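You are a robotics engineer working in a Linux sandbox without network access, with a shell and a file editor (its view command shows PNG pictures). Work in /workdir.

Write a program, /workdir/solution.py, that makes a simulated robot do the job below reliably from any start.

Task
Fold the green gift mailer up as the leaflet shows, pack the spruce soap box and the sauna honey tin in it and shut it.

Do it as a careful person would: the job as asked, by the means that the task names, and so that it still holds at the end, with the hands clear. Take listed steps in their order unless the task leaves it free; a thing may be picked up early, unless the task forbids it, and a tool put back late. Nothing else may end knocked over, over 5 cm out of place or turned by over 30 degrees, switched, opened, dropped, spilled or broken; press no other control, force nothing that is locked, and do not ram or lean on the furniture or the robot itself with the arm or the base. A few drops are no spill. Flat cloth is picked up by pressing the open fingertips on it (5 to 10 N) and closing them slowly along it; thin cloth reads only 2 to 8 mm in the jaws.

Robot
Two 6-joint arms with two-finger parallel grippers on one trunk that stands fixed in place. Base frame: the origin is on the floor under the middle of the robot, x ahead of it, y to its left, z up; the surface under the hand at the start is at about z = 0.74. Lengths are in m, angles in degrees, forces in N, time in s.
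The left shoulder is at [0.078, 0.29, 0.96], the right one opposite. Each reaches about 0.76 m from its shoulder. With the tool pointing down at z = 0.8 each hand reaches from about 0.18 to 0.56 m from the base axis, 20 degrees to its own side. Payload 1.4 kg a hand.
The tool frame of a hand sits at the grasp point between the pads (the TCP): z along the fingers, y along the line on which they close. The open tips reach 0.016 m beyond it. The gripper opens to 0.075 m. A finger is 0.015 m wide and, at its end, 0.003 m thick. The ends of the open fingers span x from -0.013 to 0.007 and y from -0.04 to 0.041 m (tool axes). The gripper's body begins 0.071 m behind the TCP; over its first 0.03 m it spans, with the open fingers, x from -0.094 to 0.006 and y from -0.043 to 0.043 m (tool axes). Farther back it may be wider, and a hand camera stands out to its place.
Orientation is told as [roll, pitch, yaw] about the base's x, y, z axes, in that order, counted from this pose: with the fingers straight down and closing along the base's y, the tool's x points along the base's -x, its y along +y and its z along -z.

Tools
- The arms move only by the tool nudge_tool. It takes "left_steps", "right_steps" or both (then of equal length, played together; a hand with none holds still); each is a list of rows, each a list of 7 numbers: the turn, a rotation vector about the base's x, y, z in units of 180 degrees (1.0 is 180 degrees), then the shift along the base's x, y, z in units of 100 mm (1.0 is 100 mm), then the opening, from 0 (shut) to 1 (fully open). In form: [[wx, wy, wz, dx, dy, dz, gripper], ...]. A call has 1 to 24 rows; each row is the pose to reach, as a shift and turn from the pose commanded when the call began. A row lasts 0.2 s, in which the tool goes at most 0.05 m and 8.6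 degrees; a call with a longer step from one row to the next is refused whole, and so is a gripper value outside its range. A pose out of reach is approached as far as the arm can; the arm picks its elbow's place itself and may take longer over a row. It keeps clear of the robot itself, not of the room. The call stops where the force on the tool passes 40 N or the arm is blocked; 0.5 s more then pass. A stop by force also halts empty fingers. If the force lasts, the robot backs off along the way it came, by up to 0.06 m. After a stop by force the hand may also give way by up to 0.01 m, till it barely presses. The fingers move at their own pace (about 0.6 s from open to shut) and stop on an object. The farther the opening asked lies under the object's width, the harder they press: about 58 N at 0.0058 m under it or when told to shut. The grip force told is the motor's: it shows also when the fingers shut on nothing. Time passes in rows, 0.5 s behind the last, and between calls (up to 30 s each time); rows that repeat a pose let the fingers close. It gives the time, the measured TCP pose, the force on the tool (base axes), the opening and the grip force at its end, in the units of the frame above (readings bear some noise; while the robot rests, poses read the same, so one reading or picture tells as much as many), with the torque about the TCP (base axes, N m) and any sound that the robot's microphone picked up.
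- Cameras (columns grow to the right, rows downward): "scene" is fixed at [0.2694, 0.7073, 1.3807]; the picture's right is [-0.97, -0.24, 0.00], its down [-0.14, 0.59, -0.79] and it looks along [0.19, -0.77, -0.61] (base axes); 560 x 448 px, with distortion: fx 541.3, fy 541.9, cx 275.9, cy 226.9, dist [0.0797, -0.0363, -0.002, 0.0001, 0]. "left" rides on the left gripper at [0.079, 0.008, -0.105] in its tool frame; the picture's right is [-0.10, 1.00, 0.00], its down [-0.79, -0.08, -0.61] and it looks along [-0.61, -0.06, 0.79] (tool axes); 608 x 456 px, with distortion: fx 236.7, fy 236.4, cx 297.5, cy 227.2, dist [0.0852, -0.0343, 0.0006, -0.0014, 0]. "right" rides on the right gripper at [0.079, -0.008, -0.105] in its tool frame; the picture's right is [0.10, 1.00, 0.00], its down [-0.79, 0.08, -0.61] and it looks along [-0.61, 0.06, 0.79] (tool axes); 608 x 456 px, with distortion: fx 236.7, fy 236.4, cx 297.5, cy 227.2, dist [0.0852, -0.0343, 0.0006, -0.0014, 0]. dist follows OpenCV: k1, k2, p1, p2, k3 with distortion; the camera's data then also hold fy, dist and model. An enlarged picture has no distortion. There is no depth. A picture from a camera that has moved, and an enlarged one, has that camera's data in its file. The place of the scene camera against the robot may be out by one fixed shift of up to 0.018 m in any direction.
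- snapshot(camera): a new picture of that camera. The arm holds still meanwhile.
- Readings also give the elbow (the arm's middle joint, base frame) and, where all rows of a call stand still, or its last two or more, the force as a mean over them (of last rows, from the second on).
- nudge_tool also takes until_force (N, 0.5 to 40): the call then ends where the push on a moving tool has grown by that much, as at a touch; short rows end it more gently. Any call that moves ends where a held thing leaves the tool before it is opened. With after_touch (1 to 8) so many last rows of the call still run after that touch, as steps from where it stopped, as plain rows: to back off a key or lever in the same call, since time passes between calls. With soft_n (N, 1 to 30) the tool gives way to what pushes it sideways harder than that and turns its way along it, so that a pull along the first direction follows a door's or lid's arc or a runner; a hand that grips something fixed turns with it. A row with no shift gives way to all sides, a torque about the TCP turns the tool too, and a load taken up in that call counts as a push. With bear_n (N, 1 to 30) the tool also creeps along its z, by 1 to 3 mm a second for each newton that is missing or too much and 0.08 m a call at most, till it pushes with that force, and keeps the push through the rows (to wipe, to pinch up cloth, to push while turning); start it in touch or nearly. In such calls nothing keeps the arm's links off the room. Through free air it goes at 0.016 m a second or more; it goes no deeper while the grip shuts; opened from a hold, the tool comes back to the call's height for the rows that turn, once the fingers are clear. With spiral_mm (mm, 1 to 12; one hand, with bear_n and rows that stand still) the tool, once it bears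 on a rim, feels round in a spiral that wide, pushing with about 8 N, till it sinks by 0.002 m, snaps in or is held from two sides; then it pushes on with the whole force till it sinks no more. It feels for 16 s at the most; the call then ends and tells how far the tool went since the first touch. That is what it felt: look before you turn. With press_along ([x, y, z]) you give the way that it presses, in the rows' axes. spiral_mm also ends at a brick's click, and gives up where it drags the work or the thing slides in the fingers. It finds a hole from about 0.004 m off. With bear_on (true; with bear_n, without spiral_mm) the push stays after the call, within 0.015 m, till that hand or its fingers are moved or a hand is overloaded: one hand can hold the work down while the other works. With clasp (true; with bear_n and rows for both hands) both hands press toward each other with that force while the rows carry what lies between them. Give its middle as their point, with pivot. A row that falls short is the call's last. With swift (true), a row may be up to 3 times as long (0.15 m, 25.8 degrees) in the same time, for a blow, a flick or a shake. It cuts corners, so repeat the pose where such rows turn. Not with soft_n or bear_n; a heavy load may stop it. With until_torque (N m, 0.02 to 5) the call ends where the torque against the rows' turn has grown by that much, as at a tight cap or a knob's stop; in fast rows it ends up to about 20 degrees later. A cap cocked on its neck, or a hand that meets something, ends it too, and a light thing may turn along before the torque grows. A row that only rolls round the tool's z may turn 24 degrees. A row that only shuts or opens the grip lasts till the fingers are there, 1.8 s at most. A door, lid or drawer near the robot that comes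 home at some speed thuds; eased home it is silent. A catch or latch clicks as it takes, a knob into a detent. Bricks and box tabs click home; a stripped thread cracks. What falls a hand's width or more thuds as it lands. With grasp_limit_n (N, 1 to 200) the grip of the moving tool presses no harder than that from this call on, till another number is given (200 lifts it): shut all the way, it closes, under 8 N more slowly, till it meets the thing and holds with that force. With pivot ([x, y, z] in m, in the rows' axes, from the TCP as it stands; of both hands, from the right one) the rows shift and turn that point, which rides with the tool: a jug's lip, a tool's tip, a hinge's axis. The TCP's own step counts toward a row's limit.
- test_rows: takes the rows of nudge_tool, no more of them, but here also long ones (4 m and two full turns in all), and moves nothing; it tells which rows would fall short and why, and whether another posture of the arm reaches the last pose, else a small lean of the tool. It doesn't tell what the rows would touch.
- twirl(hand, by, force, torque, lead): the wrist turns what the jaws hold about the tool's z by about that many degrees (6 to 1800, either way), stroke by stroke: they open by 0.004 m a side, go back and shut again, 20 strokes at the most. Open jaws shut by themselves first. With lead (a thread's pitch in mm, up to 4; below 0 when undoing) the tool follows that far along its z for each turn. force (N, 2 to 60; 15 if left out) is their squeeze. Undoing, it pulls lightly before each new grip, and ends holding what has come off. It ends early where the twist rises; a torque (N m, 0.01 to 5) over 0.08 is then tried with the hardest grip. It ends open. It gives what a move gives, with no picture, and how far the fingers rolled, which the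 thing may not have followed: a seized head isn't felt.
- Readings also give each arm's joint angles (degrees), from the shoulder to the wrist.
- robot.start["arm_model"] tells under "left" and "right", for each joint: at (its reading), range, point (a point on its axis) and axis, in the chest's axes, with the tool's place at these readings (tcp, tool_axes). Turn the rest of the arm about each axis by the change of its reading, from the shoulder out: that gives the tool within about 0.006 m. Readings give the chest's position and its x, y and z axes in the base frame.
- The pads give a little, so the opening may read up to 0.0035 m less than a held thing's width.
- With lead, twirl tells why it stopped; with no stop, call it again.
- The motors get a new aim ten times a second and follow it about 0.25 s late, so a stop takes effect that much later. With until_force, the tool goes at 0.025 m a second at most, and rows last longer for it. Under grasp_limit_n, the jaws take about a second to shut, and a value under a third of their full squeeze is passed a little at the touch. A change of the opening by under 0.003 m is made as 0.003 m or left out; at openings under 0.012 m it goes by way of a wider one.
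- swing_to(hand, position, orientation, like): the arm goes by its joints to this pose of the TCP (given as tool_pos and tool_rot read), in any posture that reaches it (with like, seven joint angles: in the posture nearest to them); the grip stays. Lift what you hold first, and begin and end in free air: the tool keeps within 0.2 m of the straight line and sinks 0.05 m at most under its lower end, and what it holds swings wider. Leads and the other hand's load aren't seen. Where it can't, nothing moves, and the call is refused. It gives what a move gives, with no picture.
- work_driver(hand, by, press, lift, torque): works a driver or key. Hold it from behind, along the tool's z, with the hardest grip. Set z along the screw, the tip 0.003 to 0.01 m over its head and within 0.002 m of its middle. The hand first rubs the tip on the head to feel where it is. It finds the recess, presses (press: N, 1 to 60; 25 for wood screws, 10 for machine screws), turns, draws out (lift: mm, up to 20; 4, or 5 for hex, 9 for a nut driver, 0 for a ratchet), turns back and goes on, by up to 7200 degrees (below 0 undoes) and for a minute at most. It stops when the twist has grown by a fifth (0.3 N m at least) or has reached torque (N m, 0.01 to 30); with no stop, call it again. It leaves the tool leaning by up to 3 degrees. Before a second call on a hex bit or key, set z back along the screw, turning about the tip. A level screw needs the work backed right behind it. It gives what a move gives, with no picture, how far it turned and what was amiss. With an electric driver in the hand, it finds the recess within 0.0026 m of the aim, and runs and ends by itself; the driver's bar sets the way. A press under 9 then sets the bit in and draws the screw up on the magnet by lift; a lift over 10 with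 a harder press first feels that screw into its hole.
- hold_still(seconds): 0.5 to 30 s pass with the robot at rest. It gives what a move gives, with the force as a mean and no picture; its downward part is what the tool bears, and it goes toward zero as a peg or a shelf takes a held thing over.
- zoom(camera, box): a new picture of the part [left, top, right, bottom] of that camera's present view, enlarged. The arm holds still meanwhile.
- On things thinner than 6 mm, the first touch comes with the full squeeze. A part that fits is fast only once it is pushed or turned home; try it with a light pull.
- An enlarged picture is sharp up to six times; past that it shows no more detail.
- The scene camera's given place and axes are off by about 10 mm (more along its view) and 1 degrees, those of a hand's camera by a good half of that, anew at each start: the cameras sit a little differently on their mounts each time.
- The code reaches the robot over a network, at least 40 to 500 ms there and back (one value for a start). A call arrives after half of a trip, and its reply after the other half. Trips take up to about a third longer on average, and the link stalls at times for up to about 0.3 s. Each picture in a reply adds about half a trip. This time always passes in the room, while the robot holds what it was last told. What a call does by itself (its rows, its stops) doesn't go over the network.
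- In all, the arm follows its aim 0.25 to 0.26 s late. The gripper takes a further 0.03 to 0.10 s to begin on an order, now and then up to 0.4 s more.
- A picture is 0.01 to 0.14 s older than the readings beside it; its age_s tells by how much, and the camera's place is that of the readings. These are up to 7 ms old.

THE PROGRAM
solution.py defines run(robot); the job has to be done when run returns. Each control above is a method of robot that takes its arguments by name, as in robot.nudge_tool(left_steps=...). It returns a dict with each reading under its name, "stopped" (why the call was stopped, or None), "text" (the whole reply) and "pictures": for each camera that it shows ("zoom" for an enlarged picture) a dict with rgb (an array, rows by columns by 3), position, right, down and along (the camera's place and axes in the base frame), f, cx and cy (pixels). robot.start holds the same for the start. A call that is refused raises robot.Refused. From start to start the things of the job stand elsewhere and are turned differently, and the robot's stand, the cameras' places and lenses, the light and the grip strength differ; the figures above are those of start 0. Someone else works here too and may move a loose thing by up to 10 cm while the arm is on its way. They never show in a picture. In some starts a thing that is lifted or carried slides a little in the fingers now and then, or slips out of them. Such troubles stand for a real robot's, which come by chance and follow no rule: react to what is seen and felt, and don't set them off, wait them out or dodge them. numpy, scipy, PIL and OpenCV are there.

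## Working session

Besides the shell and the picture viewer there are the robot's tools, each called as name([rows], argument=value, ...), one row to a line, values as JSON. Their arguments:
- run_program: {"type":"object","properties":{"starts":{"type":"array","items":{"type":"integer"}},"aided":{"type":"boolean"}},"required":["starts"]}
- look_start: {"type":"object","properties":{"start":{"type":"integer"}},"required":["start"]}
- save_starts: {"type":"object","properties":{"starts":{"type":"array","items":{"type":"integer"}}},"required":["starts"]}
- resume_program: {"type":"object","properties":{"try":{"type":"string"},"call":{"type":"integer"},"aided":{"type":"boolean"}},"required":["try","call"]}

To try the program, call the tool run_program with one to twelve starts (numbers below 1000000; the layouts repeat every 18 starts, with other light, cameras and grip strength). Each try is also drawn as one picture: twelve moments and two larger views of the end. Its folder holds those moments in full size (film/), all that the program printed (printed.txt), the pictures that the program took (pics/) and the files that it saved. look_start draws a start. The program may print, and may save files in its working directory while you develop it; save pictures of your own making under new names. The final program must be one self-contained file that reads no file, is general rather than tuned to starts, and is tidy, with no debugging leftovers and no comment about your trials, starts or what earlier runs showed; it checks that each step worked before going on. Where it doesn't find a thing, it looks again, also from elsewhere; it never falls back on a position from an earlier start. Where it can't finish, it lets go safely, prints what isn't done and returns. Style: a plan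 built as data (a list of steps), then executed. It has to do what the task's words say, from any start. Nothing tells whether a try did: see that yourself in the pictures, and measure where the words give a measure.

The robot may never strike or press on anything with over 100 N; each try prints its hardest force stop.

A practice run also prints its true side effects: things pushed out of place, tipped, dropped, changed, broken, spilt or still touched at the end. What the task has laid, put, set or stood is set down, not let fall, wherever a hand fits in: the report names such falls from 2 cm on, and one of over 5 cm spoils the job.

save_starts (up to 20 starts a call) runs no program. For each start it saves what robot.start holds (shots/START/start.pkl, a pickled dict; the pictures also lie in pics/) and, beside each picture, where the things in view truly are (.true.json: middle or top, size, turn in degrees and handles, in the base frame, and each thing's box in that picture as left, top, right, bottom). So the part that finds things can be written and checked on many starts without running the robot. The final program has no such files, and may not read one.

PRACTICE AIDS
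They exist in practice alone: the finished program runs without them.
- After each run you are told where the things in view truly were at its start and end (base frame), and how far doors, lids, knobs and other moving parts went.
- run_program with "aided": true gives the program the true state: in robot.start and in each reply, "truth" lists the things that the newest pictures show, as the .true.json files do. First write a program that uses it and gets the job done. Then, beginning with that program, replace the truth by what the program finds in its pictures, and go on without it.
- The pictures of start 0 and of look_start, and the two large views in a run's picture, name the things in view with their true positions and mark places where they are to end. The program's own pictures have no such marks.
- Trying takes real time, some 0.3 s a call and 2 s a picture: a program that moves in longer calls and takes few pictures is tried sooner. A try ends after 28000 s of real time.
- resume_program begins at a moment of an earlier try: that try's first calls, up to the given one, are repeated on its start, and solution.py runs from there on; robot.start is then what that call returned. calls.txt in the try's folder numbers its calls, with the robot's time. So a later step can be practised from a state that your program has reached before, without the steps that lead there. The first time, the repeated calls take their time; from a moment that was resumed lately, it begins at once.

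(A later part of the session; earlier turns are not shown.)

```bash
cd /workdir/dev; cat src/e_things.py; cat src/h_plan.py
```

```text
# ---------------------------------------------------------------- the things to pack, and their tray
BLUE, YELLOW = 0, 1


def tints(view):
    """How blue and how yellow each pixel is beside the table; the mailer counts as neither."""
    r, g, b = cv2.split(np.log(cv2.GaussianBlur(view.rgb, (0, 0), 0.8) + 6))
    blue, yellow = b - g, g - r - 0.9 * (b - g)
    wood = (view.bright > 110) & (r - g > 0.15)
    mailer = cv2.morphologyEx((view.greenness > 0.1).astype(np.uint8), cv2.MORPH_OPEN, np.ones((5, 5))) > 0
    return [np.where(mailer, -0.3, tint - (np.median(tint[wood]) if wood.sum() > 5000 else usual)).astype(np.float32)
            for tint, usual in ((blue, -0.25), (yellow, -0.05))]


class Thing:
    """A flat thing, round if it has no length, that is told by its outline in one of the tints."""

    def __init__(self, name, length, width, height, tint, span, contrast):
        self.name, self.width, self.height, self.round = name, width, height, length is None
        self.tint, self.span, self.contrast = tint, span, contrast
        if self.round:
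            self.outward = np.array([heading(a) for a in range(0, 360, 15)])
            self.rim = self.outward * width / 2
        else:
            self.outward = np.repeat([U, V, -U, -V], 6, 0)
            along = np.cross(UP, self.outward) * np.tile(np.linspace(-0.8, 0.8, 6), 4)[:, None]
            self.rim = (self.outward + along) * vec(length, width, 0) / 2

    def shade(self, view):
        return np.clip(tints(view)[self.tint], *self.span)

    def spot(self, views, near=None):
        """Roughly where its top lies in (view, camera) pairs, or None."""
        cell, margin, top = 3.0, 50, TABLE + 3 + self.height
        x0, x1, y0, y1 = (180, 700, -400, 480) if near is None else np.repeat(near[:2], 2) + (-120, 120, -120, 120)
        x, y = np.mgrid[x0 - margin * cell:x1 + margin * cell:cell, y0 - margin * cell:y1 + margin * cell:cell]
        total, count = np.zeros(x.shape), np.zeros(x.shape)
        for view, eye in views:
            points = eye.inv(np.dstack([x, y, np.full(x.shape, top)]))
            lit = np.where((view.bright > 50) | (view.greenness > 0.1), self.shade(view), np.nan)
            values = sample(lit, view.project(points))
            weight = np.isfinite(values) * (points[..., 2] > 50) * (300 / np.linalg.norm(points, axis=2)) ** 2
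            total, count = total + np.nan_to_num(values) * weight, count + weight
        total, count = (cv2.GaussianBlur(a, (0, 0), 0.8) for a in (total, count))
        plan = np.where(count > 0.05, total / np.maximum(count, 0.05), np.nan).astype(np.float32)

        def shifted(by):
            i, j = np.round(by[:2] / cell).astype(int) + margin
            return plan[i:i + len(x) - 2 * margin, j:j + x.shape[1] - 2 * margin]

        best, place = self.contrast, None
        for yaw in range(0, 1 if self.round else 180, 6):
            R = turn(UP, yaw)
            steps = np.nan_to_num([shifted(R @ (p - 6 * n)) - shifted(R @ (p + 10 * n))
                                   for p, n in zip(self.rim, self.outward)])
            score = np.sort(steps, 0)[3:12].mean(0)
            i, j = np.add(np.unravel_index(score.argmax(), score.shape), margin)
            if score.max() > best:
                best, place = score.max(), on_table(x[i, j], y[i, j], yaw, top)
        return place

    def lies_in(self, view, eye, box):
        """Whether its top is seen on the green floor of the box at a place."""
        u, v = np.mgrid[-44:45:2, -70:71:2]
        points = eye.inv(box(np.dstack([u, v, np.full(u.shape, CARD + self.height)])))
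        r, g, b = cv2.split(sample(cv2.GaussianBlur(view.rgb, (0, 0), 1.5), view.project(points)))
        its = (r > np.maximum(0.85 * g, 23)) & ((b < 0.62 * g) == (self.tint == YELLOW))
        area = 4 * cv2.morphologyEx(its.astype(np.uint8), cv2.MORPH_OPEN, np.ones((4, 4))).sum()
        return area > 0.4 * cv2.contourArea(np.float32(self.rim[:, :2]))

    def fit(self, view, eye, place):
        """Fits its outline in one view, beginning at a place of its top. Gives that place, or None."""
        shade, first, top = self.shade(view), vec(*place.t[:2], place.yaw), place.t[2]
        x = first.copy()
        for reach in (14, 8, 4):
            seen = eye.inv @ on_table(*x, top)
            facing = np.sum(seen(self.rim) * (self.outward @ seen.R.T), 1) < 0
            rim = self.rim - np.outer(facing, UP) * self.height * (1 if self.round else 0.5)
            pixels = view.project(seen(rim))
            way = view.project(seen(rim + np.cross(UP, self.outward))) - pixels
            normals = way[:, ::-1] * (-1, 1) / np.linalg.norm(way, axis=1, keepdims=True)
            offsets = np.arange(-reach - 2, reach + 2.1, 0.5)
            lines = sample(shade, pixels[:, None] + normals[:, None] * offsets[:, None])
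            drop = np.nan_to_num(lines[:, :-8] + lines[:, 2:-6] - lines[:, 6:-2] - lines[:, 8:]) / 2
            found = drop.max(1) > self.contrast
            edges = pixels + normals * offsets[4:-4][drop.argmax(1)][:, None]

            def misses(x):
                off = np.sum((view.project((eye.inv @ on_table(*x, top))(rim)) - edges) * normals, 1)
                return np.r_[np.where(facing, off / 3, off)[found], (x - first) / (30, 30, 20)]

            x = least_squares(misses, x, loss='soft_l1').x
        fitting = np.sum(np.abs(misses(x)[:-3]) < (1.2 if self.round else 2.5))
        return on_table(*x, top) if fitting > len(rim) / 2 else None


SOAP = Thing('spruce soap box', 80, 50, 19, BLUE, (-0.15, 0.25), 0.06)
TIN = Thing('sauna honey tin', None, 54, 18, YELLOW, (0.1, 0.6), 0.08)
TRAY = Thing('tray', 220, 130, 6, YELLOW, (0.0, 0.16), 0.03)


# ---------------------------------------------------------------- the plan
PLAN = [
    ('find the mailer and the tray', Job.survey),
    ('choose a place for folding the walls', Job.choose_bench, (376, -105, -22)),
    ('slide the blank there', Job.slide_blank),
    ('raise the front wall', Job.raise_front),
    ('fold the back wall up', Job.fold_back),
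    ('fold the front wall up', Job.fold_front),
    ('choose a place for folding the ears', Job.choose_bench, (405, -105, -13)),
    ('turn the right back ear in', Job.fold_ear, RIGHT, 'back'),
    ('turn the right front ear in', Job.fold_ear, RIGHT, 'front'),
    ('turn the left back ear in', Job.fold_ear, LEFT, 'back'),
    ('turn the left front ear in', Job.fold_ear, LEFT, 'front'),
    ('set the back wall square', Job.square_back),
    ('choose a place for rolling the left side', Job.choose_bench, (400, -105, -13), (-42, 246, 0), (-12, 246, 0)),
    ('roll the left side over its ears', Job.roll_side, LEFT),
    ('choose a place for packing', Job.choose_bench, (396, -95, -9)),
    ('roll the right side over its ears', Job.roll_side, RIGHT),
    ('pack the spruce soap box', Job.pack, SOAP, 12, -35),
    ('pack the sauna honey tin', Job.pack, TIN, -2, 31),
    ('choose a place for shutting the lid', Job.choose_bench, (386, -70, -8)),
    ('fold the right wing of the lid', Job.fold_wing, RIGHT),
    ('fold the left wing of the lid', Job.fold_wing, LEFT),
    ('fold the tuck flap', Job.bend_tuck),
    ('shut the lid', Job.shut),
]
TRIES = 4


def attempt(job, what, step, *arguments):
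    """Does one step of the plan, again after a trouble; tells whether it worked."""
    for _ in range(TRIES):
        try:
            step(job, *arguments)
            return True
        except (Trouble, job.robot.Refused) as trouble:
            print(f'Trouble in the step "{what}": {trouble}.')
            job.let_go()
    return False


def run(robot):
    job = Job(robot)
    for number, step in enumerate(PLAN):
        if not attempt(job, *step):
            for hand in NAME:
                job.park(hand, 230)
            print('Not done: ' + '; '.join(what for what, *_ in PLAN[number:]) + '.')
            return
    print('The mailer is folded, packed and shut.')
```

```bash
cd /workdir/dev; cat src/g_job.py | sed -n 1,330p
```

```text
# ---------------------------------------------------------------- the steps
SURVEYS = [{LEFT: (370, 230, 110), RIGHT: (340, -200, -110)}, {LEFT: (340, 60, 110), RIGHT: (370, -330, -125)},
           {LEFT: (420, 200, 170), RIGHT: (330, -120, -170)}]
WALLS = {'front': 6, 'back': 5, 'base': 4}


class Job(Hands):
    """One method for each step of the plan. Each can be begun again after a trouble."""

    def __init__(self, robot):
        super().__init__(robot)
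        self.tray, self.seen_at, self.over_box, self.lid_stuck = None, {}, set(), False

    # ------------------------------------------------------------ the flat blank
    def survey(self):
        self.shift_work(on_table(340, -140, 0))
        views, found = [], set()
        for number, spots in enumerate([{}] + SURVEYS):
            if spots:
                self.move({hand: [Pose((x, y, TABLE + 160), attitude(camera, (camera, 8)), 72).moved(self.work.inv)]
                           for hand, (x, y, camera) in spots.items()})
            for hand in (RIGHT, LEFT):
                if self.look(hand, moved=0.5 if found else 200) and self.mount_errors[hand]:
                    found.add(hand)
                views.append((self.view, self.eye(self.view)))
            self.tray = TRAY.spot(views) if number > 1 else None
            if self.tray and len(found) == 2:
                break
        self.check(len(found) == 2, 'the mailer is not to be seen')
        self.seen_at = {thing: thing.spot(views) or self.tray for thing in (SOAP, TIN)}

    def gap(self, place, fingers=()):
        """How far the mailer at a place, and fingers beside it, keep from the tray."""
        if not self.tray:
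            return np.inf
        rim = np.vstack([placed(RIM, RIM_PANEL, self.angles), *fingers])
        beyond = np.abs((self.tray.inv @ on_table(*place))(rim[rim[:, 2] < 35])[:, :2]) - (110, 65)
        return (np.linalg.norm(np.maximum(beyond, 0), axis=1) + np.minimum(beyond.max(1), 0)).min()

    def choose_bench(self, best, *fingers):
        """Sets the working place: near the one where the arms reach the next steps best, and clear of the tray."""
        def cost(shift):
            return np.sum((shift / (7, 35, 2.5)) ** 2) + max(0, 14 - self.gap(best + shift, fingers)) ** 2 / 20

        self.bench = on_table(*(best + min(np.mgrid[-14:8:7, -120:1:5, -2:5:2].reshape(3, -1).T, key=cost)))

    def press_flap(self, hand, spots, way):
        """Sets a hand on a side flap, leaning the way that it is to go, so that the fingers trail and do not jam."""
        ahead = unit((self.work.inv @ way[-1])(126 * hand * V) - 126 * hand * V)
        leans = sorted((7, 14, 22, 30), key=lambda lean: abs(15 + 10 * hand * ahead[1] - lean))
        poses = [Pose((u, 126 * hand, CARD), leaning(hand, camera, (camera, lean), (BACKWARD, 9 * ahead[0])))
                 for lean in leans for camera in (90, 115, 140) for u in spots]
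        best = self.easiest(hand, poses, way[::3], 20)
        self.pin(hand, 'flap', best.point, best.R, 5, 15)

    def next_stretch(self):
        """Places along a stretch of the blank's way to the working place, with room to spare beside the tray.
        It aims somewhat beyond, since the fingers creep on the card."""
        start = self.state[MAILER_PART]
        shift = 1.15 * (vec(*self.bench.t[:2], self.bench.yaw) - start)
        length = np.hypot(abs(shift[0]) + 2.2 * abs(shift[2]), shift[1])
        shift *= min(1, 130 / length)
        shares = np.linspace(0, 1, 7)[:, None]
        for aside in range(0, 65, 8):
            way = shares * shift - aside * np.minimum(1, 3 * shares) * V
            if min(self.gap(start + step * (1, 1, turned)) for step in way[2:] for turned in (0.6, 1)) > min(35, length / 4):
                break
        return [on_table(*(start + step)) for step in way]

    def drag(self):
        """Presses on the blank with both hands and drags it toward the working place."""
        way = self.next_stretch()
        self.press_flap(LEFT, (0, -28, 28, -85, 85), way)
        self.press_flap(RIGHT, (28, 85, 175, -28), way)
        self.shift_work(way[-1])
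        paths = {hand: [pose.moved(self.work.inv @ place) for place in way] for hand, pose in self.pose.items()}
        pushes = {hand: path[0].push + 7.5 * unit(path[-1].point - path[0].point) for hand, path in paths.items()}
        for part in ((1, 2), (3, 4), (5, 6, 6)):
            if not self.move({hand: [paths[hand][k].but(push=pushes[hand]) for k in part] for hand in NAME},
                             step=10, swing=4):
                break
            for hand in NAME:
                pushes[hand] = pushes[hand] - UP * np.clip(0.4 * (15 - self.force(hand)[2]), -4, 4)
        self.move({hand: [pose.but(point=self.tip(hand) + 7 * UP, push=None)] for hand, pose in self.pose.items()})
        for hand in NAME:
            self.release(hand)
        if not (self.look(RIGHT, moved=12) and self.look(LEFT)):
            self.inspect(RIGHT, moved=12)

    def slide_blank(self):
        self.park(RIGHT)
        for allowed in (1, 1, 1, 1.1, 1.3, 1.6, 2):
            if self.off_bench() < allowed:
                break
            self.drag()
        self.park(LEFT)
        self.inspect(RIGHT)
        self.check(self.off_bench() < 2, 'the blank does not follow the hands')

    # ------------------------------------------------------------ front and back walls
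    def lift_edge(self, hand, at, way, angles, *after):
        """Slides a pad along the table against the edge of a flap, bears down so that it gets to the very foot
        of that edge, and lifts it through angles."""
        height, push = self.touch_down(hand, at(0).but(7 * way), np.arange(1, -7, -1.5)) - 1, 0.0
        for _ in range(6):
            self.must(hand, at(0).but(height * UP, push=-6 * way), step=8)
            if self.force(hand)[2] < 8:
                break
            height += 0.9
        for _ in range(4):
            push += 0.5 * (22 - self.force(hand)[2])
            self.must(hand, at(0).but(height * UP, push=-7 * way - push * UP))
            if self.force(hand)[2] > 17:
                break
        self.must(hand, *[at(0).but(height * UP, push=-7 * way - share * push * UP) for share in (0.5, 0)],
                  *[at(a).but(height * UP, push=polar((0, 0, 0), way, a, a / 22 - 6.5, -1.2)) for a in angles], *after)

    def tip_up(self, hinge):
        """With the back wall pinned, lifts the base by the front edge, so that it stays well off the table."""
        self.pin(RIGHT, 'back wall', (100, -10, CARD), leaning(RIGHT, 85, (85, 35)), 62, 28)
        self.angles.update(base=self.angles['base'] + self.angles['back'], back=0)

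        def at(angle, radius=168):
            R = leaning(LEFT, OUTWARD, (FRONTWARD, np.interp(angle, (7, 30), (6, 12))))
            return Pose(polar(hinge, -U, angle, radius), R, 66, -U)

        self.approach(LEFT, at(0, 180).but(25 * UP), 90, {'base': 2})
        for _ in range(3):
            if self.angles['base'] > 5:
                return
            self.lift_edge(LEFT, at, -U, (0.5, 2, 4, 7, 11, 16, 24, 32, 40, 46, 50, 52),
                           at(46, 160), at(38, 163), at(28, 168), at(18, 178), at(0, 180).but(25 * UP))
            self.angles['base'] = 14
            self.look(LEFT, {'base': 5, 'front': 2}, guesses=[{'base': angle} for angle in range(0, 22, 3)])
        self.check(self.angles['base'] > 5, 'the front edge slips off the finger')

    def raise_front(self):
        """Tips the blank up, takes its front edge and lays the base down again, so that both walls rise."""
        if self.off_bench() > 2:
            self.slide_blank()
        hinge, R = vec(54, 62, 0), attitude(OUTWARD, (FRONTWARD, 18), (OUTWARD, 16))
        self.tip_up(hinge)
        self.must(RIGHT, self.pose[RIGHT].but(push=self.pose[RIGHT].push + 5 * UP))
        first = self.angles['base']

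        def at(angle, opening, depth=16):
            return Pose(polar(hinge, -U, angle, 168) + depth * R[:, 2], R, opening, -U)

        self.must(LEFT, at(first, 66).but(-10 * U))
        pose = at(72, 40, 22)
        self.must(LEFT, *[p.but(push=3.5 * U) for p in (at(first, 66), at(25, 66), at(40, 66), at(55, 40, 20), pose)], step=20)
        self.must(LEFT, *[pose.but(opening=opening) for opening in (30, 20, 10, 0, 0)])
        self.check(self.width(LEFT) > 0.8, 'the front wall is not in the jaws')
        self.release(RIGHT)
        self.shift_work(self.bench)
        self.must(LEFT, *[Pose(polar(hinge, -U, a, 108) + 36 * UP, attitude(OUTWARD, (FRONTWARD, lean), (OUTWARD, 16)))
                          .but(-drawn * U) for a, lean, drawn in ((58, 14, 34), (28, 6, 36), (12, 0, 26), (0, 0, 12))])
        self.angles.update(base=0, front=88, back=26)
        self.holding[LEFT] = 'front wall'
        self.inspect(RIGHT, {'front': 5, 'back': 10}, moved=10)
        pose = self.here(LEFT)
        self.must(LEFT, *[pose.but((-u, 0, z), opening=opening) for u, z, opening in (
            (6, -1, 6), (13, -3, 12), (20, -6, 18), (26, -9, 26), (34, -4, 44), (40, 10, 50), (46, 60, 50))])
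        self.holding[LEFT] = None
        bent = self.angles['back']
        self.inspect(RIGHT, WALLS,
                     [{'front': 44, 'base': k * bent, 'back': bent - k * bent} for k in np.linspace(0, 1, 5)], 6)
        self.check(self.angles['front'] > 20 and bent > 10, 'the walls have not come up')

    def crease(self, hand, pose, hinge, way, height, outward):
        """Presses a wall that leans over the base down to a height, so that it springs back to upright."""
        force = 8.0
        for angle in (150, 156, 161, 166, 171, 174, 174, 174):
            push = force * (onward(way, angle) - UP) / 2 - outward * way
            if not self.go(hand, pose.but(point=polar(hinge, way, angle, 52, 2), push=push), step=6):
                break
            if self.tip(hand)[2] < height:
                break
            force += np.clip(0.6 * (30 - self.force(hand)[2]), -3, 7)

    def fold_back(self):
        self.pin(LEFT, 'left flap', (-10, 179, CARD), leaning(LEFT, 88, (88, 35)), 60, 23, WALLS)
        hinge, first = vec(54, -30, 1.5), self.angles['back']

        def at(angle, radius, tilt=0, aside=1.0, behind=0):
            R = attitude(-184, (-125, 28 * aside), (BACKWARD, tilt))
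            return Pose(polar(hinge, U, angle, radius, behind) - 20 * min(1, aside) * V, R, corner=7)

        under = at(first, 194, 8, 1.8, 30)
        way = ((45, 188, 8, 1.7, 28), (60, 182, 8, 1.5, 22), (75, 185, 12, 1.2, 12), (90, 195, 17), (105, 180, 20),
               (120, 150, 15, 0.7), (130, 100, 5, 0.3), (135, 70, 0, 0.1), (138, 50, 0, 0))
        self.check(self.travel(RIGHT, under.but((0, -130, 30)), 0), 'the lid is out of reach')
        self.must(RIGHT, under.but(-70 * V), under, *[at(*values) for values in way if values[0] > first + 8])
        self.crease(RIGHT, self.pose[RIGHT].but(corner=0), hinge, U, 19, 1.5)
        self.must(RIGHT, at(150, 52, 0, 0), at(135, 70, 0, 0.1), at(125, 110, 5, 0.3), at(115, 170, 15, 0.7),
                  at(100, 190, 20), at(85, 195, 17), at(74, 205, 8), at(74, 205, 8).but(-170 * V),
                  Pose((40, -220, 170), leaning(RIGHT, 130, (OUTWARD, 20))))
        self.angles.update({'left back ear': -42, 'right back ear': -42})
        self.inspect(RIGHT, {'back': 8, 'lid': 3, 'front': 8}, [{'back': angle} for angle in range(40, 105, 8)])
        self.check(self.angles['back'] > 70, 'the back wall does not stay up')

    def fold_front(self):
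        self.pin(RIGHT, 'right flap', (0, -186, CARD), leaning(RIGHT, OUTWARD, (OUTWARD, 35)), 68, 26, {'back': 5})
        hinge, first = vec(-54, -28, 1.5), self.angles['front']

        def at(angle, radius, behind=2, push=None):
            R = attitude(98, (150, np.interp(angle, (45, 130), (15, 30))))
            return Pose(polar(hinge, -U, angle, radius, behind), R, push=push)

        pose = at(first, 60, 0).but((-18, 0, -min(15, 60 * sin(first) - 3)))
        self.approach(LEFT, pose.but(25 * UP), 100, {'front': 5})
        self.must(LEFT, pose)
        self.must(LEFT, *[at(a, 53, push=3 * onward(-U, a) + 2 * (a > 85) * U) for a in np.linspace(first, 140, 8)])
        self.crease(LEFT, self.pose[LEFT], hinge, -U, 15, 4)
        self.must(LEFT, *[at(a, 50, 3) for a in (160, 145, 130, 110, 90, 75)])
        self.withdraw(LEFT, 60)
        self.angles.update({'left front ear': -42, 'right front ear': -42})
        self.inspect(LEFT, {'front': 10, 'back': 5}, [{'front': angle} for angle in range(45, 100, 10)])
        self.check(self.angles['front'] > 66, 'the front wall does not stay up')

    # ------------------------------------------------------------ ears
    def fold_ear(self, hand, wall):
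        """Sweeps an ear round until it lies against its wall; it springs back to square."""
        self.hold_front(-hand)
        name, back = f'{NAME[hand]} {wall} ear', wall == 'back'
        mirror, height = vec(1 if back else -1, hand, 1), 20 if back else 24

        def at(angle, behind=3, radius=38):
            share, radius = np.interp(angle, (-50, 138), (0, 1)), radius - 5 * (60 < angle < 130)
            if back:
                R = leaning(hand, 200 + 38 * share, (FRONTWARD, 27 + 3 * share), (OUTWARD, 52 - 10 * share))
            else:
                R = leaning(hand, 90 - 10 * share, (OUTWARD, 42), (BACKWARD, np.interp(angle, (110, 160), (0, 14))))
            return Pose(mirror * (vec(56, 85, height) + radius * heading(angle + 90) + behind * heading(angle)), R)

        lead = ((-50, 118, 104), (-50, 105, 108), (-30, 90, 115), (-10, 72, 119), (20, 48, 122)) if back else (
            (-50, 100, 112), (-30, 84, 117), (0, 60, 123), (20, 44, 123))
        lead = [at(angle).but(point=mirror * (u, v, height)) for angle, u, v in lead]
        if back:
            self.travel(hand, lead[0].but((0, 60 * hand, 45)), 110)
        self.approach(hand, lead[0].but(35 * UP), 0 if back else 110, {'back': 5, name: 10}, [{name: -25}, {name: -8}])
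        self.must(hand, lead[0])
        self.must(hand, *lead[1:], *[at(a).but(push=-mirror * heading(a)) for a in (50, 75, 100, 120, 140, 152, 162)])
        short = np.linalg.norm(self.miss(hand))
        self.must(hand, *([at(140, 6), at(110, 6), at(85, 6), at(65, 8)] if back else [at(135, 5, 36)]))
        self.withdraw(hand, 70)
        self.angles[name] = 84
        self.look(hand, {'back': 4})
        self.check(short < 16 and not self.stands_out(name, -42, -20, 0), f'the {name} has not come round')

    def square_back(self):
        """Draws the back wall upright by its left ear, so that the side wall can pass the ear."""
        self.hold_front(RIGHT)

        def at(angle, opening):
            ear = folded({'back': angle, 'left back ear': 87})['left back ear']
            return Pose(ear((82, 117, 1.5)), attitude(FRONTWARD, (FRONTWARD, angle - 54), (OUTWARD, 10)), opening)

        pose = at(self.angles['back'], 36)
        self.approach(LEFT, pose.but(-55 * pose.R[:, 2]), 100, {'back': 6})
        self.must(LEFT, at(self.angles['back'], 36))
        self.must(LEFT, *[at(self.angles['back'], opening) for opening in (20, 8, 0, 0)])
        self.check(self.width(LEFT) > 0.8, 'the back ear is not in the jaws')
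        self.must(LEFT, at(86, 0), at(92, 0), at(96, 0), at(96, 0))
        self.must(LEFT, at(93, 0), at(93, 15), at(93, 36))
        self.withdraw(LEFT, 60)
        self.angles['back'] = 90
        self.look(LEFT, {'back': 6})
        self.check(self.angles['back'] > 78, 'the back wall leans back')

    # ------------------------------------------------------------ side walls
    def lift_inner(self, hand):
        """Tips the inner wall up by its edge, so that it stays a little off the table."""
        side, way = NAME[hand], hand * V
        hinge, R = vec(-27, hand * 152, 1.5), leaning(hand, FRONTWARD, (FRONTWARD, 16), (OUTWARD, 9))
        self.approach(hand, Pose((-27, hand * 236, 30), R, 46, way), 100)
        for _ in range(3):
            first = max(0.0, self.angles[side + ' top'] + self.angles[side + ' outer'])
            if first > 12:
                return
            height = polar(hinge, way, first, 66.5)[2]
            below = R[:, 2] * (0, 1, 1) * (height + 0.5) / -R[2, 2]

            def at(angle):
                return Pose(polar(hinge, way, first + angle, 66.5) + below, R, 46, way, corner=7)

            self.must(hand, at(0).but(10 * way + 15 * UP))
            self.lift_edge(hand, at, way, (1, 2, 4, 8, 14, *np.linspace(22, 66 - first, 6)),
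                           *[at(a - first) for a in (52, 38, 26)], at(23 - first).but(18 * way))
            self.angles[side + ' top'] = 18
            self.look(hand, {side + ' top': 15, side + ' outer': 2}, guesses=[{side + ' top': 0}])
        self.check(self.angles[side + ' top'] + self.angles[side + ' outer'] > 12, f'the {side} flap stays flat')

    def stand_outer(self, hand):
        """Slides the shut fingers in under the flap and pushes the outer wall upright."""
        side, way, hinge = NAME[hand], hand * V, vec(-15, hand * 88.2, 1.5)

        def at(angle, radius, lean=48, force=0, above=0):
            R = leaning(hand, FRONTWARD, (FRONTWARD, 20 - max(0, radius - 90) / 4), (OUTWARD, lean))
            return Pose(polar(hinge, way, angle, radius, 3 * min(1, angle / 10)) + above * UP, R,
                        push=force * cos(angle) * (0.4 * (angle > 0) * UP - way))

        self.must(hand, at(0, 150, 30, above=30), at(0, 145, above=16))
        above = 7 + self.settle(hand, at(0, 140, above=9))[2]
        self.must(hand, at(0, 100, above=above), at(0, 75, above=above), at(0, 65, force=2, above=above - 1), step=12)
        self.must(hand, at(12, 62, force=3), at(18, 60, force=3), at(26, 58, force=2))
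        self.must(hand, *[at(a, 53, lean, 2) for a, lean in ((40, 45), (55, 40), (70, 35), (82, 32), (90, 30))])
        self.check(np.linalg.norm(self.miss(hand)) < 25, f'the {side} outer wall does not come up')
        self.angles.update({side + ' outer': 90, side + ' top': 20, side + ' front ear': 90, side + ' back ear': 90})

    def roll_over(self, hand):
        """Bends the inner wall over the ears, and takes both walls between the jaws."""
        way = hand * V

        def at(inward, height, opening, lean=28, inward_push=0, down_push=0, u=-28, frontward=20):
            return Pose((u, hand * (88.2 - inward), height),
                        leaning(hand, FRONTWARD, (FRONTWARD, frontward), (OUTWARD, lean)), opening, -way,
                        down_push * (U / 4 - UP) - inward_push * way, corner=7)

        for _ in range(3):
            self.must(hand, at(-4.5, 54, 0, inward_push=4))
            felt = (self.tip(hand) - self.pose[hand].point) @ way
            self.work = self.work @ Frame(t=felt * way)
            if felt > -2:
                break
        self.check(felt > -2, f'the {NAME[hand]} outer wall is not to be felt')
        self.must(hand, at(-8, 56, 0), at(-7, 66, 15, 34))
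        lift = 0.0
```

```bash
cd /workdir/dev; cat src/g_job.py | sed -n 331,640p
```

```text
        for _ in range(3):
            self.must(hand, at(-6, 74 + 2 * lift, 26, 38), at(-3, 73 + 2 * lift, 26, 38, 1.5))
            low = np.clip(73.5 - self.tip(hand)[2], -5, 5)
            lift += low / 2
            if low < 2:
                break
        for inward, height, *push in ((0, 69.5, 4, 3), (3, 66, 6.5, 6.5), (6, 62.5, 6.5, 7)):
            self.must(hand, at(inward, height + lift, 26, 38, *push), step=3)
        for inward, height, *push in ((9, 60, 3, 6), (13, 57, 2, 5), (20, 53, 2, 4), (26, 46, 2, 3)):
            self.must(hand, at(inward, height + lift / 2, 34, 28, *push))
            self.check(np.linalg.norm(self.miss(hand)) < 24, 'the finger has stuck on the wall')
        for lean, depth, u, frontward in ((25, 30, -22, 23), (18, 36, -18, 26), (10, 40, -15, 28)):
            inward = 10 + depth * sin(lean)
            self.must(hand, at(inward, 63 - depth * cos(lean), (inward + 1.5) / cos(lean), lean, 0, 0, u, frontward))

    def seat_tabs(self, hand):
        """Squeezes the two walls together, eases the grip and strokes the inner wall down, harder if need be.
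        Gives how far aside the jaws have felt the walls to stand."""
        def at(opening, height=30, push=0):
            return Pose((-15, hand * (89.7 - max(opening, 9.5) / 2), height),
                        leaning(hand, FRONTWARD, (FRONTWARD, 28)), opening, push=-push * UP, corner=7)

        self.must(hand, at(26, 24))
        for squeeze in (11, 13, 16):
            self.must(hand, at(20, 27), at(14), at(0), at(0), at(0))
            self.must(hand, at(0), at(0), grasp_limit_n=squeeze)
            for height, push in ((30, 5), (29, 10), (26, 12), (22, 12), (18, 12)):
                if self.grip(hand) > 26 or self.force(hand)[2] > 27 or self.clicks > 1:
                    break
                self.must(hand, at(0, height, push), step=4)
            _, aside, height = self.tip(hand)
            self.must(hand, at(0, height, 4).but(opening=30), at(0, height).but(opening=30), grasp_limit_n=200)
            if self.clicks > 1:
                break
        self.withdraw(hand, 70)
        return aside

    def flatten_top(self, hand, aside):
        """Presses the top of a rolled side down, so that its tabs sit at their full depth."""
        pose = self.pose[hand].but(point=vec(-20, aside - 3.5 * hand, 64), opening=0)
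        self.must(hand, pose.but(14 * UP), pose.but(12 * UP), pose.but(8 * UP))
        self.touch_down(hand, pose, (3, 0, -3, -6))
        self.must(hand, self.pose[hand].but(push=-0.5 * max(0, 24 - self.force(hand)[2]) * UP))
        self.must(hand, pose.but((-12, 0, 22)))

    def roll_side(self, hand):
        side = NAME[hand]
        self.hold_front(-hand)
        self.lift_inner(hand)
        self.stand_outer(hand)
        self.clicks = 0
        self.roll_over(hand)
        aside = self.seat_tabs(hand)
        self.check(self.clicks, f'the {side} tabs have not clicked home')
        self.flatten_top(hand, aside)
        self.angles.update({side + ' outer': 90, side + ' top': 90, side + ' inner': 90, 'back': 90})

    # ------------------------------------------------------------ packing
    def facing(self, thing, place):
        """The heading, in the robot's axes, from which the left hand takes a thing at a place."""
        x, y, _ = SHOULDER[LEFT] - place.t
        home = np.degrees(np.arctan2(y, x)) % 360 - np.clip((340 - place.t[0]) / 1.5, 0, 60)
        return home if thing.round else home + (place.yaw - home + 90) % 180 - 90

    def look_for(self, thing, near=None, hand=LEFT):
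        view = self.picture(hand)
        place = thing.spot([(view, self.eye(view))], near)
        return place and thing.fit(view, self.eye(view), place)

    def look_down(self, thing, place):
        """Looks for a thing from above a place."""
        camera = self.facing(thing, place)
        lean = np.clip((np.linalg.norm((place.t - SHOULDER[LEFT])[:2]) - 420) / 5, 3, 32)
        R = attitude(camera, (camera, lean))
        self.travel(LEFT, Pose(vec(*place.t[:2], TABLE + 22) - R @ (20, 0, 82), R, 74).moved(self.work.inv), 95)
        return self.look_for(thing, place.t) or self.look_for(thing)

    def locate(self, thing):
        """Where the top of a thing lies outside the box, as seen from right above it."""
        spots = [self.seen_at[thing], self.tray] + [on_table(x, y, 0) for y in (130, 300) for x in (330, 500)]
        for spot in filter(None, spots):
            for _ in range(3):
                place = self.look_down(thing, spot)
                if not place:
                    break
                self.seen_at[thing] = place
                if np.linalg.norm((place.t - spot.t)[:2]) < 25:
                    return place
                spot = place
        raise Trouble(f'the {thing.name} is not to be seen')

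    def packed(self, thing):
        """Looks into the box, if need be with both hands."""
        for hand in NAME:
            R = leaning(hand, OUTWARD, (OUTWARD, 8), (FRONTWARD, 9))
            if hand * self.tip(hand)[1] > 130:
                self.travel(hand, Pose((-34, 130 * hand, 132), R, 74), 125)
            self.approach(hand, Pose((-26, 40 * hand, 130), R, 74), 125)
            seen = thing.lies_in(self.view, self.eye(self.view), self.work)
            self.must(hand, Pose((-34, 130 * hand, 132), R, 74))
            self.park(hand)
            if seen:
                return True
        return False

    def grasp(self, thing, place):
        """How to take a thing: leaning as the hand will in the box, unless that brings it too near the robot."""
        camera = self.facing(thing, place)
        return self.easiest(LEFT, [
            Pose(vec(*place.t[:2], TABLE + 9) + (0 if thing.round else lean / 3) * heading(camera),
                 attitude(camera + askew, (camera + askew, lean)), 74).moved(self.work.inv)
            for lean in (29, 22, 15, 8) for askew in ((0, -25, -50, 25) if thing.round else (0, -10, 10))], [self.work], 9)

    def by_rim(self, pose):
        """Whether the jaws might close on the rim of the tray."""
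        pads = (self.tray.inv @ self.work @ pose.tool)([(0, y, 16) for y in (-40, -28, 28, 40)])
        return np.abs((np.abs(pads[:, :2]) - (107, 62)).max(1)).min() < 10

    def pick(self, thing):
        """Takes a thing; gives the hand's pose, and where the thing's middle is in the tool's axes."""
        for _ in range(3):
            place = self.locate(thing)
            pose = self.grasp(thing, place)
            self.must(LEFT, pose.but(60 * UP), pose.but(28 * UP))
            now = self.look_for(thing, place.t)
            if not now or np.linalg.norm(now.t - place.t) < 10:
                break
            self.seen_at[thing] = now
        top = self.work.inv(place.t)
        if self.tray and self.by_rim(pose):
            probe = pose.but(point=top, opening=8)
            self.must(LEFT, probe.but(16 * UP), probe.but(16 * UP))
            felt = self.touch_down(LEFT, probe, np.arange(9, -9, -1.5))
            pose = pose.but(UP * (top[2] + felt - 7.5 - pose.point[2]))
            top = top + UP * (felt + 2 - 7.5 * abs(pose.R[2, 0]))
            self.must(LEFT, probe.but(16 * UP), pose.but(22 * UP), pose.but(22 * UP))
        self.must(LEFT, pose.but(6 * UP), step=10)
        self.check(self.force(LEFT)[2] < 9, f'the fingers have come down on the {thing.name}')
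        self.must(LEFT, pose, step=6)
        pose = pose.but(UP * np.clip((self.force(LEFT)[2] - 2) / 2.5, 0, 6), opening=0)
        self.must(LEFT, pose.but(opening=74), pose, pose, grasp_limit_n=14)
        self.check(-6 < self.width(LEFT) - thing.width < (2 if thing.round else 6),
                   f'the {thing.name} is not in the jaws')
        return pose, pose.tool.inv(top - thing.height / 2 * UP)

    def pack(self, thing, u, v):
        """Carries a thing to a place in the box, leaning clear of the lid and of the nearer side wall."""
        self.park(RIGHT, 250)
        self.release(LEFT)
        if thing in self.over_box and self.packed(thing):
            return
        taken, middle = self.pick(thing)
        down = Pose((0, 0, 0), attitude(FRONTWARD, (FRONTWARD, 29), (-np.sign(v) * OUTWARD, 9)))
        down = down.but((0, v, CARD + thing.height / 2 + 2) - down.tool(middle))

        def carry(*poses, **options):
            self.check(self.go(LEFT, *poses, carrying=True, **options) and self.width(LEFT) > thing.width - 8,
                       f'the {thing.name} has left the jaws')

        self.carries[LEFT] = True
        carry(taken.but(36 * UP), down.but((-24, 175 - v, 38)), down.but((-24, 125 - v, 86)))
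        self.look(LEFT)
        self.over_box.add(thing)
        carry(down.but((-14, 0, 88)))
        self.look(LEFT)
        carry(down.but((2, 0, 60)), down.but((3, 0, 38)), down.but((u, 0, 26)), step=15)
        down = down.but((u, 0, min(6, self.touch_down(LEFT, down.but(u * U), (18, 10, 4, 0)))))
        self.must(LEFT, self.pose[LEFT], down, step=4, grasp_limit_n=4)
        self.carries[LEFT] = False
        down = down.but(opening=thing.width + 8)
        self.must(LEFT, down, down, grasp_limit_n=200)
        self.must(LEFT, down.but(30 * UP), down.but((-30, 0, 105)))
        self.check(self.packed(thing), f'the {thing.name} is not in the box')

    # ------------------------------------------------------------ the lid
    def fold_wing(self, hand):
        """One finger sweeps a wing round, then the jaws squeeze it against the lid; it springs back to square."""
        self.hold_front(-hand)
        name, mirror, R = NAME[hand] + ' wing', vec(1, hand, 1), leaning(hand, OUTWARD, (OUTWARD, 56))

        def at(angle, radius=37, behind=3, force=0):
            point = vec(54 - 45 * sin(self.angles['lid']), 77.5, 107) + radius * heading(angle + 90) + behind * heading(angle)
            return Pose(mirror * point, R, np.interp(angle, (0, 60), (14, 56)), -U, -force * mirror * heading(angle), -8)

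        self.approach(hand, at(0, behind=26).but(40 * hand * V), 120, {'lid': 4})
        self.must(hand, at(0, behind=26))
        self.must(hand, at(0), at(20, behind=0, force=4), step=10)
        shift = self.push_on(hand, [at(a, behind=0, force=4) for a in (42, 64, 86)])
        self.must(hand, at(108, 34, force=4).but(shift), at(128, 32, force=3).but(shift / 2),
                  at(145, 30, force=3), at(154, 30, force=4), step=10)
        jaws = Pose(mirror * (53 - 30 * sin(self.angles['lid']), 47, 107), R, corner=-8)
        self.must(hand, *[jaws.but(opening=opening) for opening in (30, 18, 9, 0, 0)], grasp_limit_n=26)
        if self.width(hand) > 4 * CARD:
            self.must(hand, *[jaws] * 6, grasp_limit_n=40)
        layers = self.width(hand) / CARD
        self.must(hand, at(165, 31).but(opening=30), *[at(a, 32, 6) for a in (140, 115, 90, 65)], grasp_limit_n=200)
        self.withdraw(hand, 60)
        self.check(1.5 < layers < 4, f'the {name} has not come round to the lid')
        self.angles[name] = 90

    def hold_left_wall(self):
        if self.holding[LEFT] != 'left wall' or LEFT in self.adrift:
            if self.off_bench() > 2 and self.angles['lid'] < 25:
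                self.hold_front(RIGHT)
            R = leaning(LEFT, FRONTWARD, (FRONTWARD, 8), (OUTWARD, 32))
            self.pin(LEFT, 'left wall', (-15, 84.5, 62.5), R, 0, 24, {'lid': 3})
        self.release(RIGHT)

    def bend_tuck(self):
        """Takes the tuck flap lightly between the jaws and turns it about its crease."""
        self.hold_left_wall()

        def at(lid, tuck, opening=0):
            return Pose(on_tuck(lid, tuck, 24) - 8 * V, leaning(RIGHT, OUTWARD, (OUTWARD, 18), (FRONTWARD, lid + tuck)),
                        opening)

        self.approach(RIGHT, at(0, 0, 70).but((0, -140, -20)), 150, {'lid': 4, 'tuck': 3})
        now = self.angles['lid'], self.angles['tuck']
        self.must(RIGHT, at(*now, 70).but(-90 * V), at(*now, 70))
        self.check(np.linalg.norm(self.miss(RIGHT)) < 20, 'the fingers have met the tuck flap')
        self.must(RIGHT, *[at(*now, opening) for opening in (45, 25, 10, 0, 0)], grasp_limit_n=12)
        self.check(self.width(RIGHT) > 0.8, 'the tuck flap is not in the jaws')
        self.must(RIGHT, *[at(lid, tuck) for lid, tuck in ((-4, 25), (-8, 50), (-12, 72), (-17, 93)) if tuck > now[1]])
        self.must(RIGHT, at(-8, 70), at(-4, 52), at(-4, 52, 20))
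        self.must(RIGHT, at(-4, 52, 42), grasp_limit_n=200)
        self.withdraw(RIGHT, 60)
        self.angles.update(lid=-2, tuck=45)
        self.look(RIGHT, {'lid': 4, 'tuck': 6}, 5, [{'tuck': 0}])
        self.check(self.angles['tuck'] > 25, 'the tuck flap has sprung back')

    def view_lid(self):
        """Looks along the lid's hinge to see how far lid and tuck flap are turned."""
        guesses = [{'lid': lid, 'tuck': 58 if lid < 60 else 143 - 0.6 * lid} for lid in range(-6, 91, 8)]
        self.approach(RIGHT, Pose((-8, -135, 125), leaning(RIGHT, OUTWARD, (OUTWARD, 38)), 74), 0,
                      {'lid': 5, 'tuck': 4}, guesses)

    def open_lid(self):
        """Lifts a lid that has sprung half open back to upright, by a finger under its tuck flap."""
        self.hold_left_wall()
        R = leaning(RIGHT, OUTWARD, (OUTWARD, 35), (FRONTWARD, 35))
        lid, tuck = self.angles['lid'], self.angles['tuck']
        poses = [Pose(on_tuck(a, tuck, 36, -8) * (1, 0, 1) - 45 * V, R) for a in np.linspace(lid + 8, -45, 9)]
        self.check(self.travel(RIGHT, poses[0].but((-45, -60, 20)), 150), 'the lid is out of reach')
        self.must(RIGHT, poses[0].but(-45 * U), *poses, *poses[-2:2:-1], step=20)
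        self.must(RIGHT, poses[3].but(-90 * V))
        self.angles.update(lid=0)
        self.view_lid()

    def lid_finger(self, point, lean, opening, push=None):
        return Pose(point, leaning(RIGHT, OUTWARD, (OUTWARD, 25), (FRONTWARD, lean)), opening, -U, push, corner=7)

    def lead_tuck(self):
        """The jaws lead the tuck flap down behind the front wall. The flap is bent no further than it must be,
        since its spring is what holds the lid."""
        def at(lid, tuck, behind=2):
            lean = np.interp(lid + tuck / 2, (22, 80, 108, 122), (10, 27, 22, 31))
            push = np.interp(lid, (40, 56), (2.5, 0.5)) * (behind < 5) * unit(LID_HINGE - on_tuck(lid, tuck, 35))
            return self.lid_finger(on_tuck(lid, tuck, 35, behind), lean, np.interp(lid, (26, 41), (52, 39)), push)

        lid, tuck = self.angles['lid'], self.angles['tuck']
        if self.tip(RIGHT)[2] < 160:
            self.must(RIGHT, at(lid, tuck, 46).but(-150 * V))
        self.must(RIGHT, at(lid, tuck, 46), at(lid, tuck, 13))
        self.must(RIGHT, at(lid + 3, tuck + 4), *[at(*both) for both in ((8, 64), (16, 78), (25, 92), (33, 102))], step=10)
        try:
            self.push_on(RIGHT, [at(*both) for both in ((39, 106), (44, 109), (49, 111), (53, 112), (57, 112),
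                                                         (60, 111), (63, 110), (66, 108), (69, 106))])
        except Trouble:
            self.lid_stuck, pose = True, self.here(RIGHT).but(opening=66)
            self.go(RIGHT, pose, pose.but(point=vec(15, 10, 230)))
            raise

    def press_lid(self):
        """Presses the lid's front edge down with the flank of a finger."""
        for u, height, force in ((-56, 71, 1), (-64, 72, 2), (-66, 58, 3), (-66, 44, 5), (-66, 40, 9), (-68, 70, 0)):
            self.must(RIGHT, self.lid_finger((u, LID_HINGE[1], height), 35, 42, -force * UP), step=10)
        self.angles.update(lid=90, tuck=90)

    def shut(self):
        """Leads the tuck flap in, unless it is in already, and presses the lid home once the left hand is clear."""
        if self.lid_stuck:
            self.park(RIGHT)
            self.view_lid()
        if 25 < self.angles['lid'] < 70:
            self.open_lid()
        if self.lid_stuck and self.angles['lid'] < 25:
            self.fold_wing(RIGHT)
            self.fold_wing(LEFT)
        if self.angles['lid'] < 70:
            self.hold_left_wall()
            self.lid_stuck = False
            self.lead_tuck()
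            self.press_lid()
        self.park(LEFT, 230)
        self.travel(RIGHT, self.lid_finger((-56, LID_HINGE[1], 100), 35, 42), 110)
        self.press_lid()
        self.withdraw(RIGHT, 50)
        self.must(RIGHT, self.pose[RIGHT].but(point=vec(-90, -130, 120)))
        self.view_lid()
        self.check(self.angles['lid'] > 86.5, 'the lid has not stayed shut')
```

```bash
cd /workdir/dev; cat src/b_rig.py; cat cl.py; cat go.sh sum.sh res.sh lg.sh
```

```text
# ---------------------------------------------------------------- moving
class Trouble(Exception):
    """A step did not go as it should."""


class Pose:
    """A fingertip at a point, with tool axes R. With finger (a direction) it is the pad on that side,
    else the middle between the pads; push is the force that it is to bring to bear."""

    def __init__(self, point, R, opening=0.0, finger=None, push=None, corner=0.0):
        self.point, self.R, self.opening, self.finger = np.asarray(point, float), R, opening, finger
        self.push, self.corner = push, corner

    def but(self, shift=(0, 0, 0), **changes):
        other = Pose(self.point + shift, self.R, self.opening, self.finger, self.push, self.corner)
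        other.__dict__.update(changes)
        return other

    def moved(self, frame):
        return self.but(point=frame(self.point), R=frame.R @ self.R)

    @property
    def tip(self):
        side = 0 if self.finger is None else np.sign(self.R[:, 1] @ self.finger)
        return vec(self.corner, side * self.opening / 2, 16)

    @property
    def tool(self):
        return Frame(self.R, self.point - self.R @ self.tip)


class Arms:
    """Moves the hands through poses that are given in the axes of self.work."""

    def __init__(self, robot):
        self.robot, self.reading = robot, robot.start
        self.work = Frame()
        self.aim = {h: self.read(h) for h in NAME}
        self.opening = {h: min(75.0, self.width(h)) for h in NAME}
        self.pose, self.adrift, self.clicks = {}, set(), 0
        self.lead = {h: np.zeros(6) for h in NAME}

    def read(self, hand):
        R = Rotation.from_euler('xyz', self.reading[NAME[hand] + '_tool_rot'], degrees=True).as_matrix()
        return Frame(R @ np.diag([-1.0, 1, -1]), 1000 * np.array(self.reading[NAME[hand] + '_tool_pos']))

    def width(self, hand):
        return 1000 * self.reading[NAME[hand] + '_grip_width']

    def grip(self, hand):
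        return self.reading[NAME[hand] + '_grip_force']

    def force(self, hand):
        return self.work.R.T @ self.reading[NAME[hand] + '_ft_force']

    def as_read(self, hand, tool):
        return tool

    def as_true(self, hand, tool):
        return tool

    def tool(self, hand):
        """Where the tool is, in the work's axes."""
        return self.work.inv @ self.as_true(hand, self.read(hand))

    def tip(self, hand):
        return self.tool(hand)(self.pose[hand].tip)

    def miss(self, hand):
        """How far the fingertip is from its point; under load it gives way by more than the readings show."""
        tip = self.pose[hand].tip
        lag = self.work.R.T @ (self.aim[hand](tip) - self.read(hand)(tip))
        return self.pose[hand].point - self.tip(hand) + 0.4 * lag

    def command(self, hand, pose, before):
        """What to ask of the arm, coming from the command before, so that it gets to a pose."""
        tool = self.as_read(hand, self.work @ pose.tool)
        if pose.push is not None:
            tool = loaded(hand, tool, tool(pose.tip), self.work.R @ pose.push)
        tool = within_reach(hand, tool, pose.tip)
        q, q_before = joints(hand, tool), joints(hand, before)
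        if q is None or q_before is None:
            return tool
        self.lead[hand] = np.clip(2 * self.lead[hand] + q - q_before, -DRAG, DRAG)
        return arm_at(hand, q + self.lead[hand])[0]

    def move(self, paths, step=40.0, swing=8.0, carrying=False, **options):
        """Plays {hand: poses} together; tells whether they were played to their end. Card that slides out
        of the jaws stops a call too: unless the hand is carrying, the rest is then played on."""
        count = max(map(len, paths.values()))
        goals = {}
        for hand, poses in paths.items():
            goals[hand], before = [], self.aim[hand]
            for pose in poses:
                before = self.command(hand, pose, before)
                goals[hand].append((before, pose.opening))
            goals[hand] += goals[hand][-1:] * (count - len(poses))
            self.pose[hand] = poses[-1]
        held = {hand: [(self.aim[hand], self.opening[hand])] * count for hand in NAME}
        done = stops = 0
        while done < count:
            rows = self.rows({hand: path[done:] for hand, path in goals.items()}, step, swing)[:24]
            if self.play(rows, options):
                done += sum(ends for _, ends in rows)
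                continue
            stops += 1
            slid = re.search(r'row (\d+).*held thing', self.reading['stopped'] or '')
            if carrying or not slid or stops > 4:
                return False
            done += sum(ends for _, ends in rows[:int(slid[1]) - 1])
            goals = {**held, **goals}
        return True

    def rows(self, goals, step, swing):
        """Short rows from the present commands through goals, each with whether it ends at one."""
        rows, now = [], {hand: (self.aim[hand], self.opening[hand]) for hand in goals}
        for goal in (dict(zip(goals, at_once)) for at_once in zip(*goals.values())):
            legs = {h: (goal[h][0].t - now[h][0].t, turn_of(goal[h][0].R @ now[h][0].R.T)) for h in goal}
            count = max(1, *(int(np.ceil(max(np.linalg.norm(d) / step, np.linalg.norm(w) / swing)))
                             for d, w in legs.values()))
            for k in np.arange(1, count + 1) / count:
                rows.append(({h: (Frame(turn(w, k) @ now[h][0].R, now[h][0].t + k * d),
                                  now[h][1] + k * (goal[h][1] - now[h][1])) for h, (d, w) in legs.items()}, k == 1))
            now = goal
        return rows

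    def play(self, rows, options):
        steps = {NAME[h] + '_steps': [[*map(float, turn_of(row[h][0].R @ self.aim[h].R.T) / 180),
                                       *map(float, (row[h][0].t - self.aim[h].t) / 100),
                                       float(np.clip(row[h][1] / 75, 0, 1))] for row, _ in rows]
                 for h in rows[0][0]}
        self.reading = self.robot.nudge_tool(**steps, **options)
        for hand, (tool, opening) in rows[-1][0].items():
            self.aim[hand], self.opening[hand] = tool, opening
        self.clicks += str(self.reading.get('heard')).count('click')
        short = any('reach' in key for key in self.reading)
        for hand in NAME if self.reading['stopped'] else rows[0][0] if short else ():
            self.aim[hand] = self.read(hand)
            self.adrift.add(hand)
        return not (self.reading['stopped'] or short)

    def go(self, hand, *poses, **options):
        return self.move({hand: list(poses)}, **options)

    def here(self, hand):
        tool = self.work.inv @ self.as_true(hand, self.aim[hand])
        return Pose(tool(vec(0, 0, 16)), tool.R, self.opening[hand])

    def travel(self, hand, pose, height):
        """Up to a height, across, and down to a pose."""
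        way = [p.but(UP * max(0, height - p.point[2]), push=None) for p in (self.here(hand), pose)]
        if hand in self.adrift and self.go(hand, *way):
            self.aim[hand] = arm_at(hand, joints(hand, self.read(hand)) + self.lead[hand])[0]
            self.adrift.discard(hand)
            way = []
        return self.go(hand, *way, pose)
from off import *
import glob,re
T=S['TRAY']
for d in sorted(glob.glob('/workdir/runs/09[458]_*')):
    txt=open(d+'/log.txt').read(); L=txt.split('\n'); o=[]
    m=re.search(r'tray (\S+)',txt)
    if m[1]=='None': print(d,'no tray'); continue
    tray=S['on_table'](*eval(m[1]),749)
    for i,l in enumerate(L):
        if ' find ' in l and ' pick' in L[i+1] and 'None' not in l and ' pick' not in L[i-1]:
            n=int(l.split()[0]); p=np.array(eval(l.split()[3]),float)[:2]; tp=np.array(eval(l.split()[4]),float)[:2]
            b,h=load(d,n); v=b.view; tt=[t for t in b.truth if t['name']=='small order tray']
            if not tt: continue
            want=np.array(tt[0]['centre'][:2])*1000-tp
            sp=T.spot([(v,b.eye(v))],tray.t); f=T.fit(v,b.eye(v),sp or tray)
            e=lambda q:q and round(np.linalg.norm(q.t[:2]-p-want)+1.0*abs((q.yaw-tt[0]['yaw']+90)%180-90))
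            o.append(f"{e(tray)}/{e(sp)}/{e(f)}".replace('None','-'))
    print(d[-11:].replace('_start',':'),*o,end=' | ')
# sh go.sh [python lines]  -> dev build ; sh final.sh -> final build
cd /workdir/dev; { cat src/?_*.py x0.py; for l in "$@"; do echo "$l"; done; } > ../solution.py; python3 -m py_compile ../solution.py
# sh sum.sh : one summary per run of the last batch
cd /workdir; p=$(ls -d runs/* | tail -1 | sed 's/_start.*//'); [ -n "$1" ] && p=runs/$1; date
for d in ${p}_*; do echo "# $d $(tail -1 $d/calls.txt)"; grep -A30 Traceback $d/printed.txt | tail -4; grep -n -E "^Trouble|FAILED|DONE|   ! " $d/log.txt | grep -v "row [12] .*held thing" | sed 's/Trouble in the step//' | cut -c1-170 | head -12; grep "== ckpt" $d/log.txt | tail -1 | sed "s,.*|,," | cut -c1-150; done
# sh res.sh rundir stage [call] : append checkpoint to solution.py; plan goes on at stage+1
python3 - "$@" <<'P'
import sys,base64,re,pickle
d='/workdir/runs/'+sys.argv[1]; n=int(sys.argv[3] if len(sys.argv)>3 else re.search(rf'== ckpt {sys.argv[2]} call (\d+)',open(d+'/log.txt').read())[1])
f=open(d+'/states.pkl','rb'); S={}
try:
    while 1: k,v=pickle.load(f); S[k]=v
except EOFError: pass
open('/workdir/solution.py','a').write(f"\nCK=({sys.argv[2]!r},{n},{base64.b64encode(pickle.dumps(S[n]))!r})\n"); print(sys.argv[1],'call',n)
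P
# sh lg.sh run from to : log lines
sed -n "$2,$3p" /workdir/runs/$1/log.txt | grep -v -E "${4:-(let_go|travel|withdraw|release|take_front).* \|$}" | sed -E 's/<[a-z_]+//; s/ \|$//; s/\/0\.[0-2]( |$)/ /' | cut -c1-200
```

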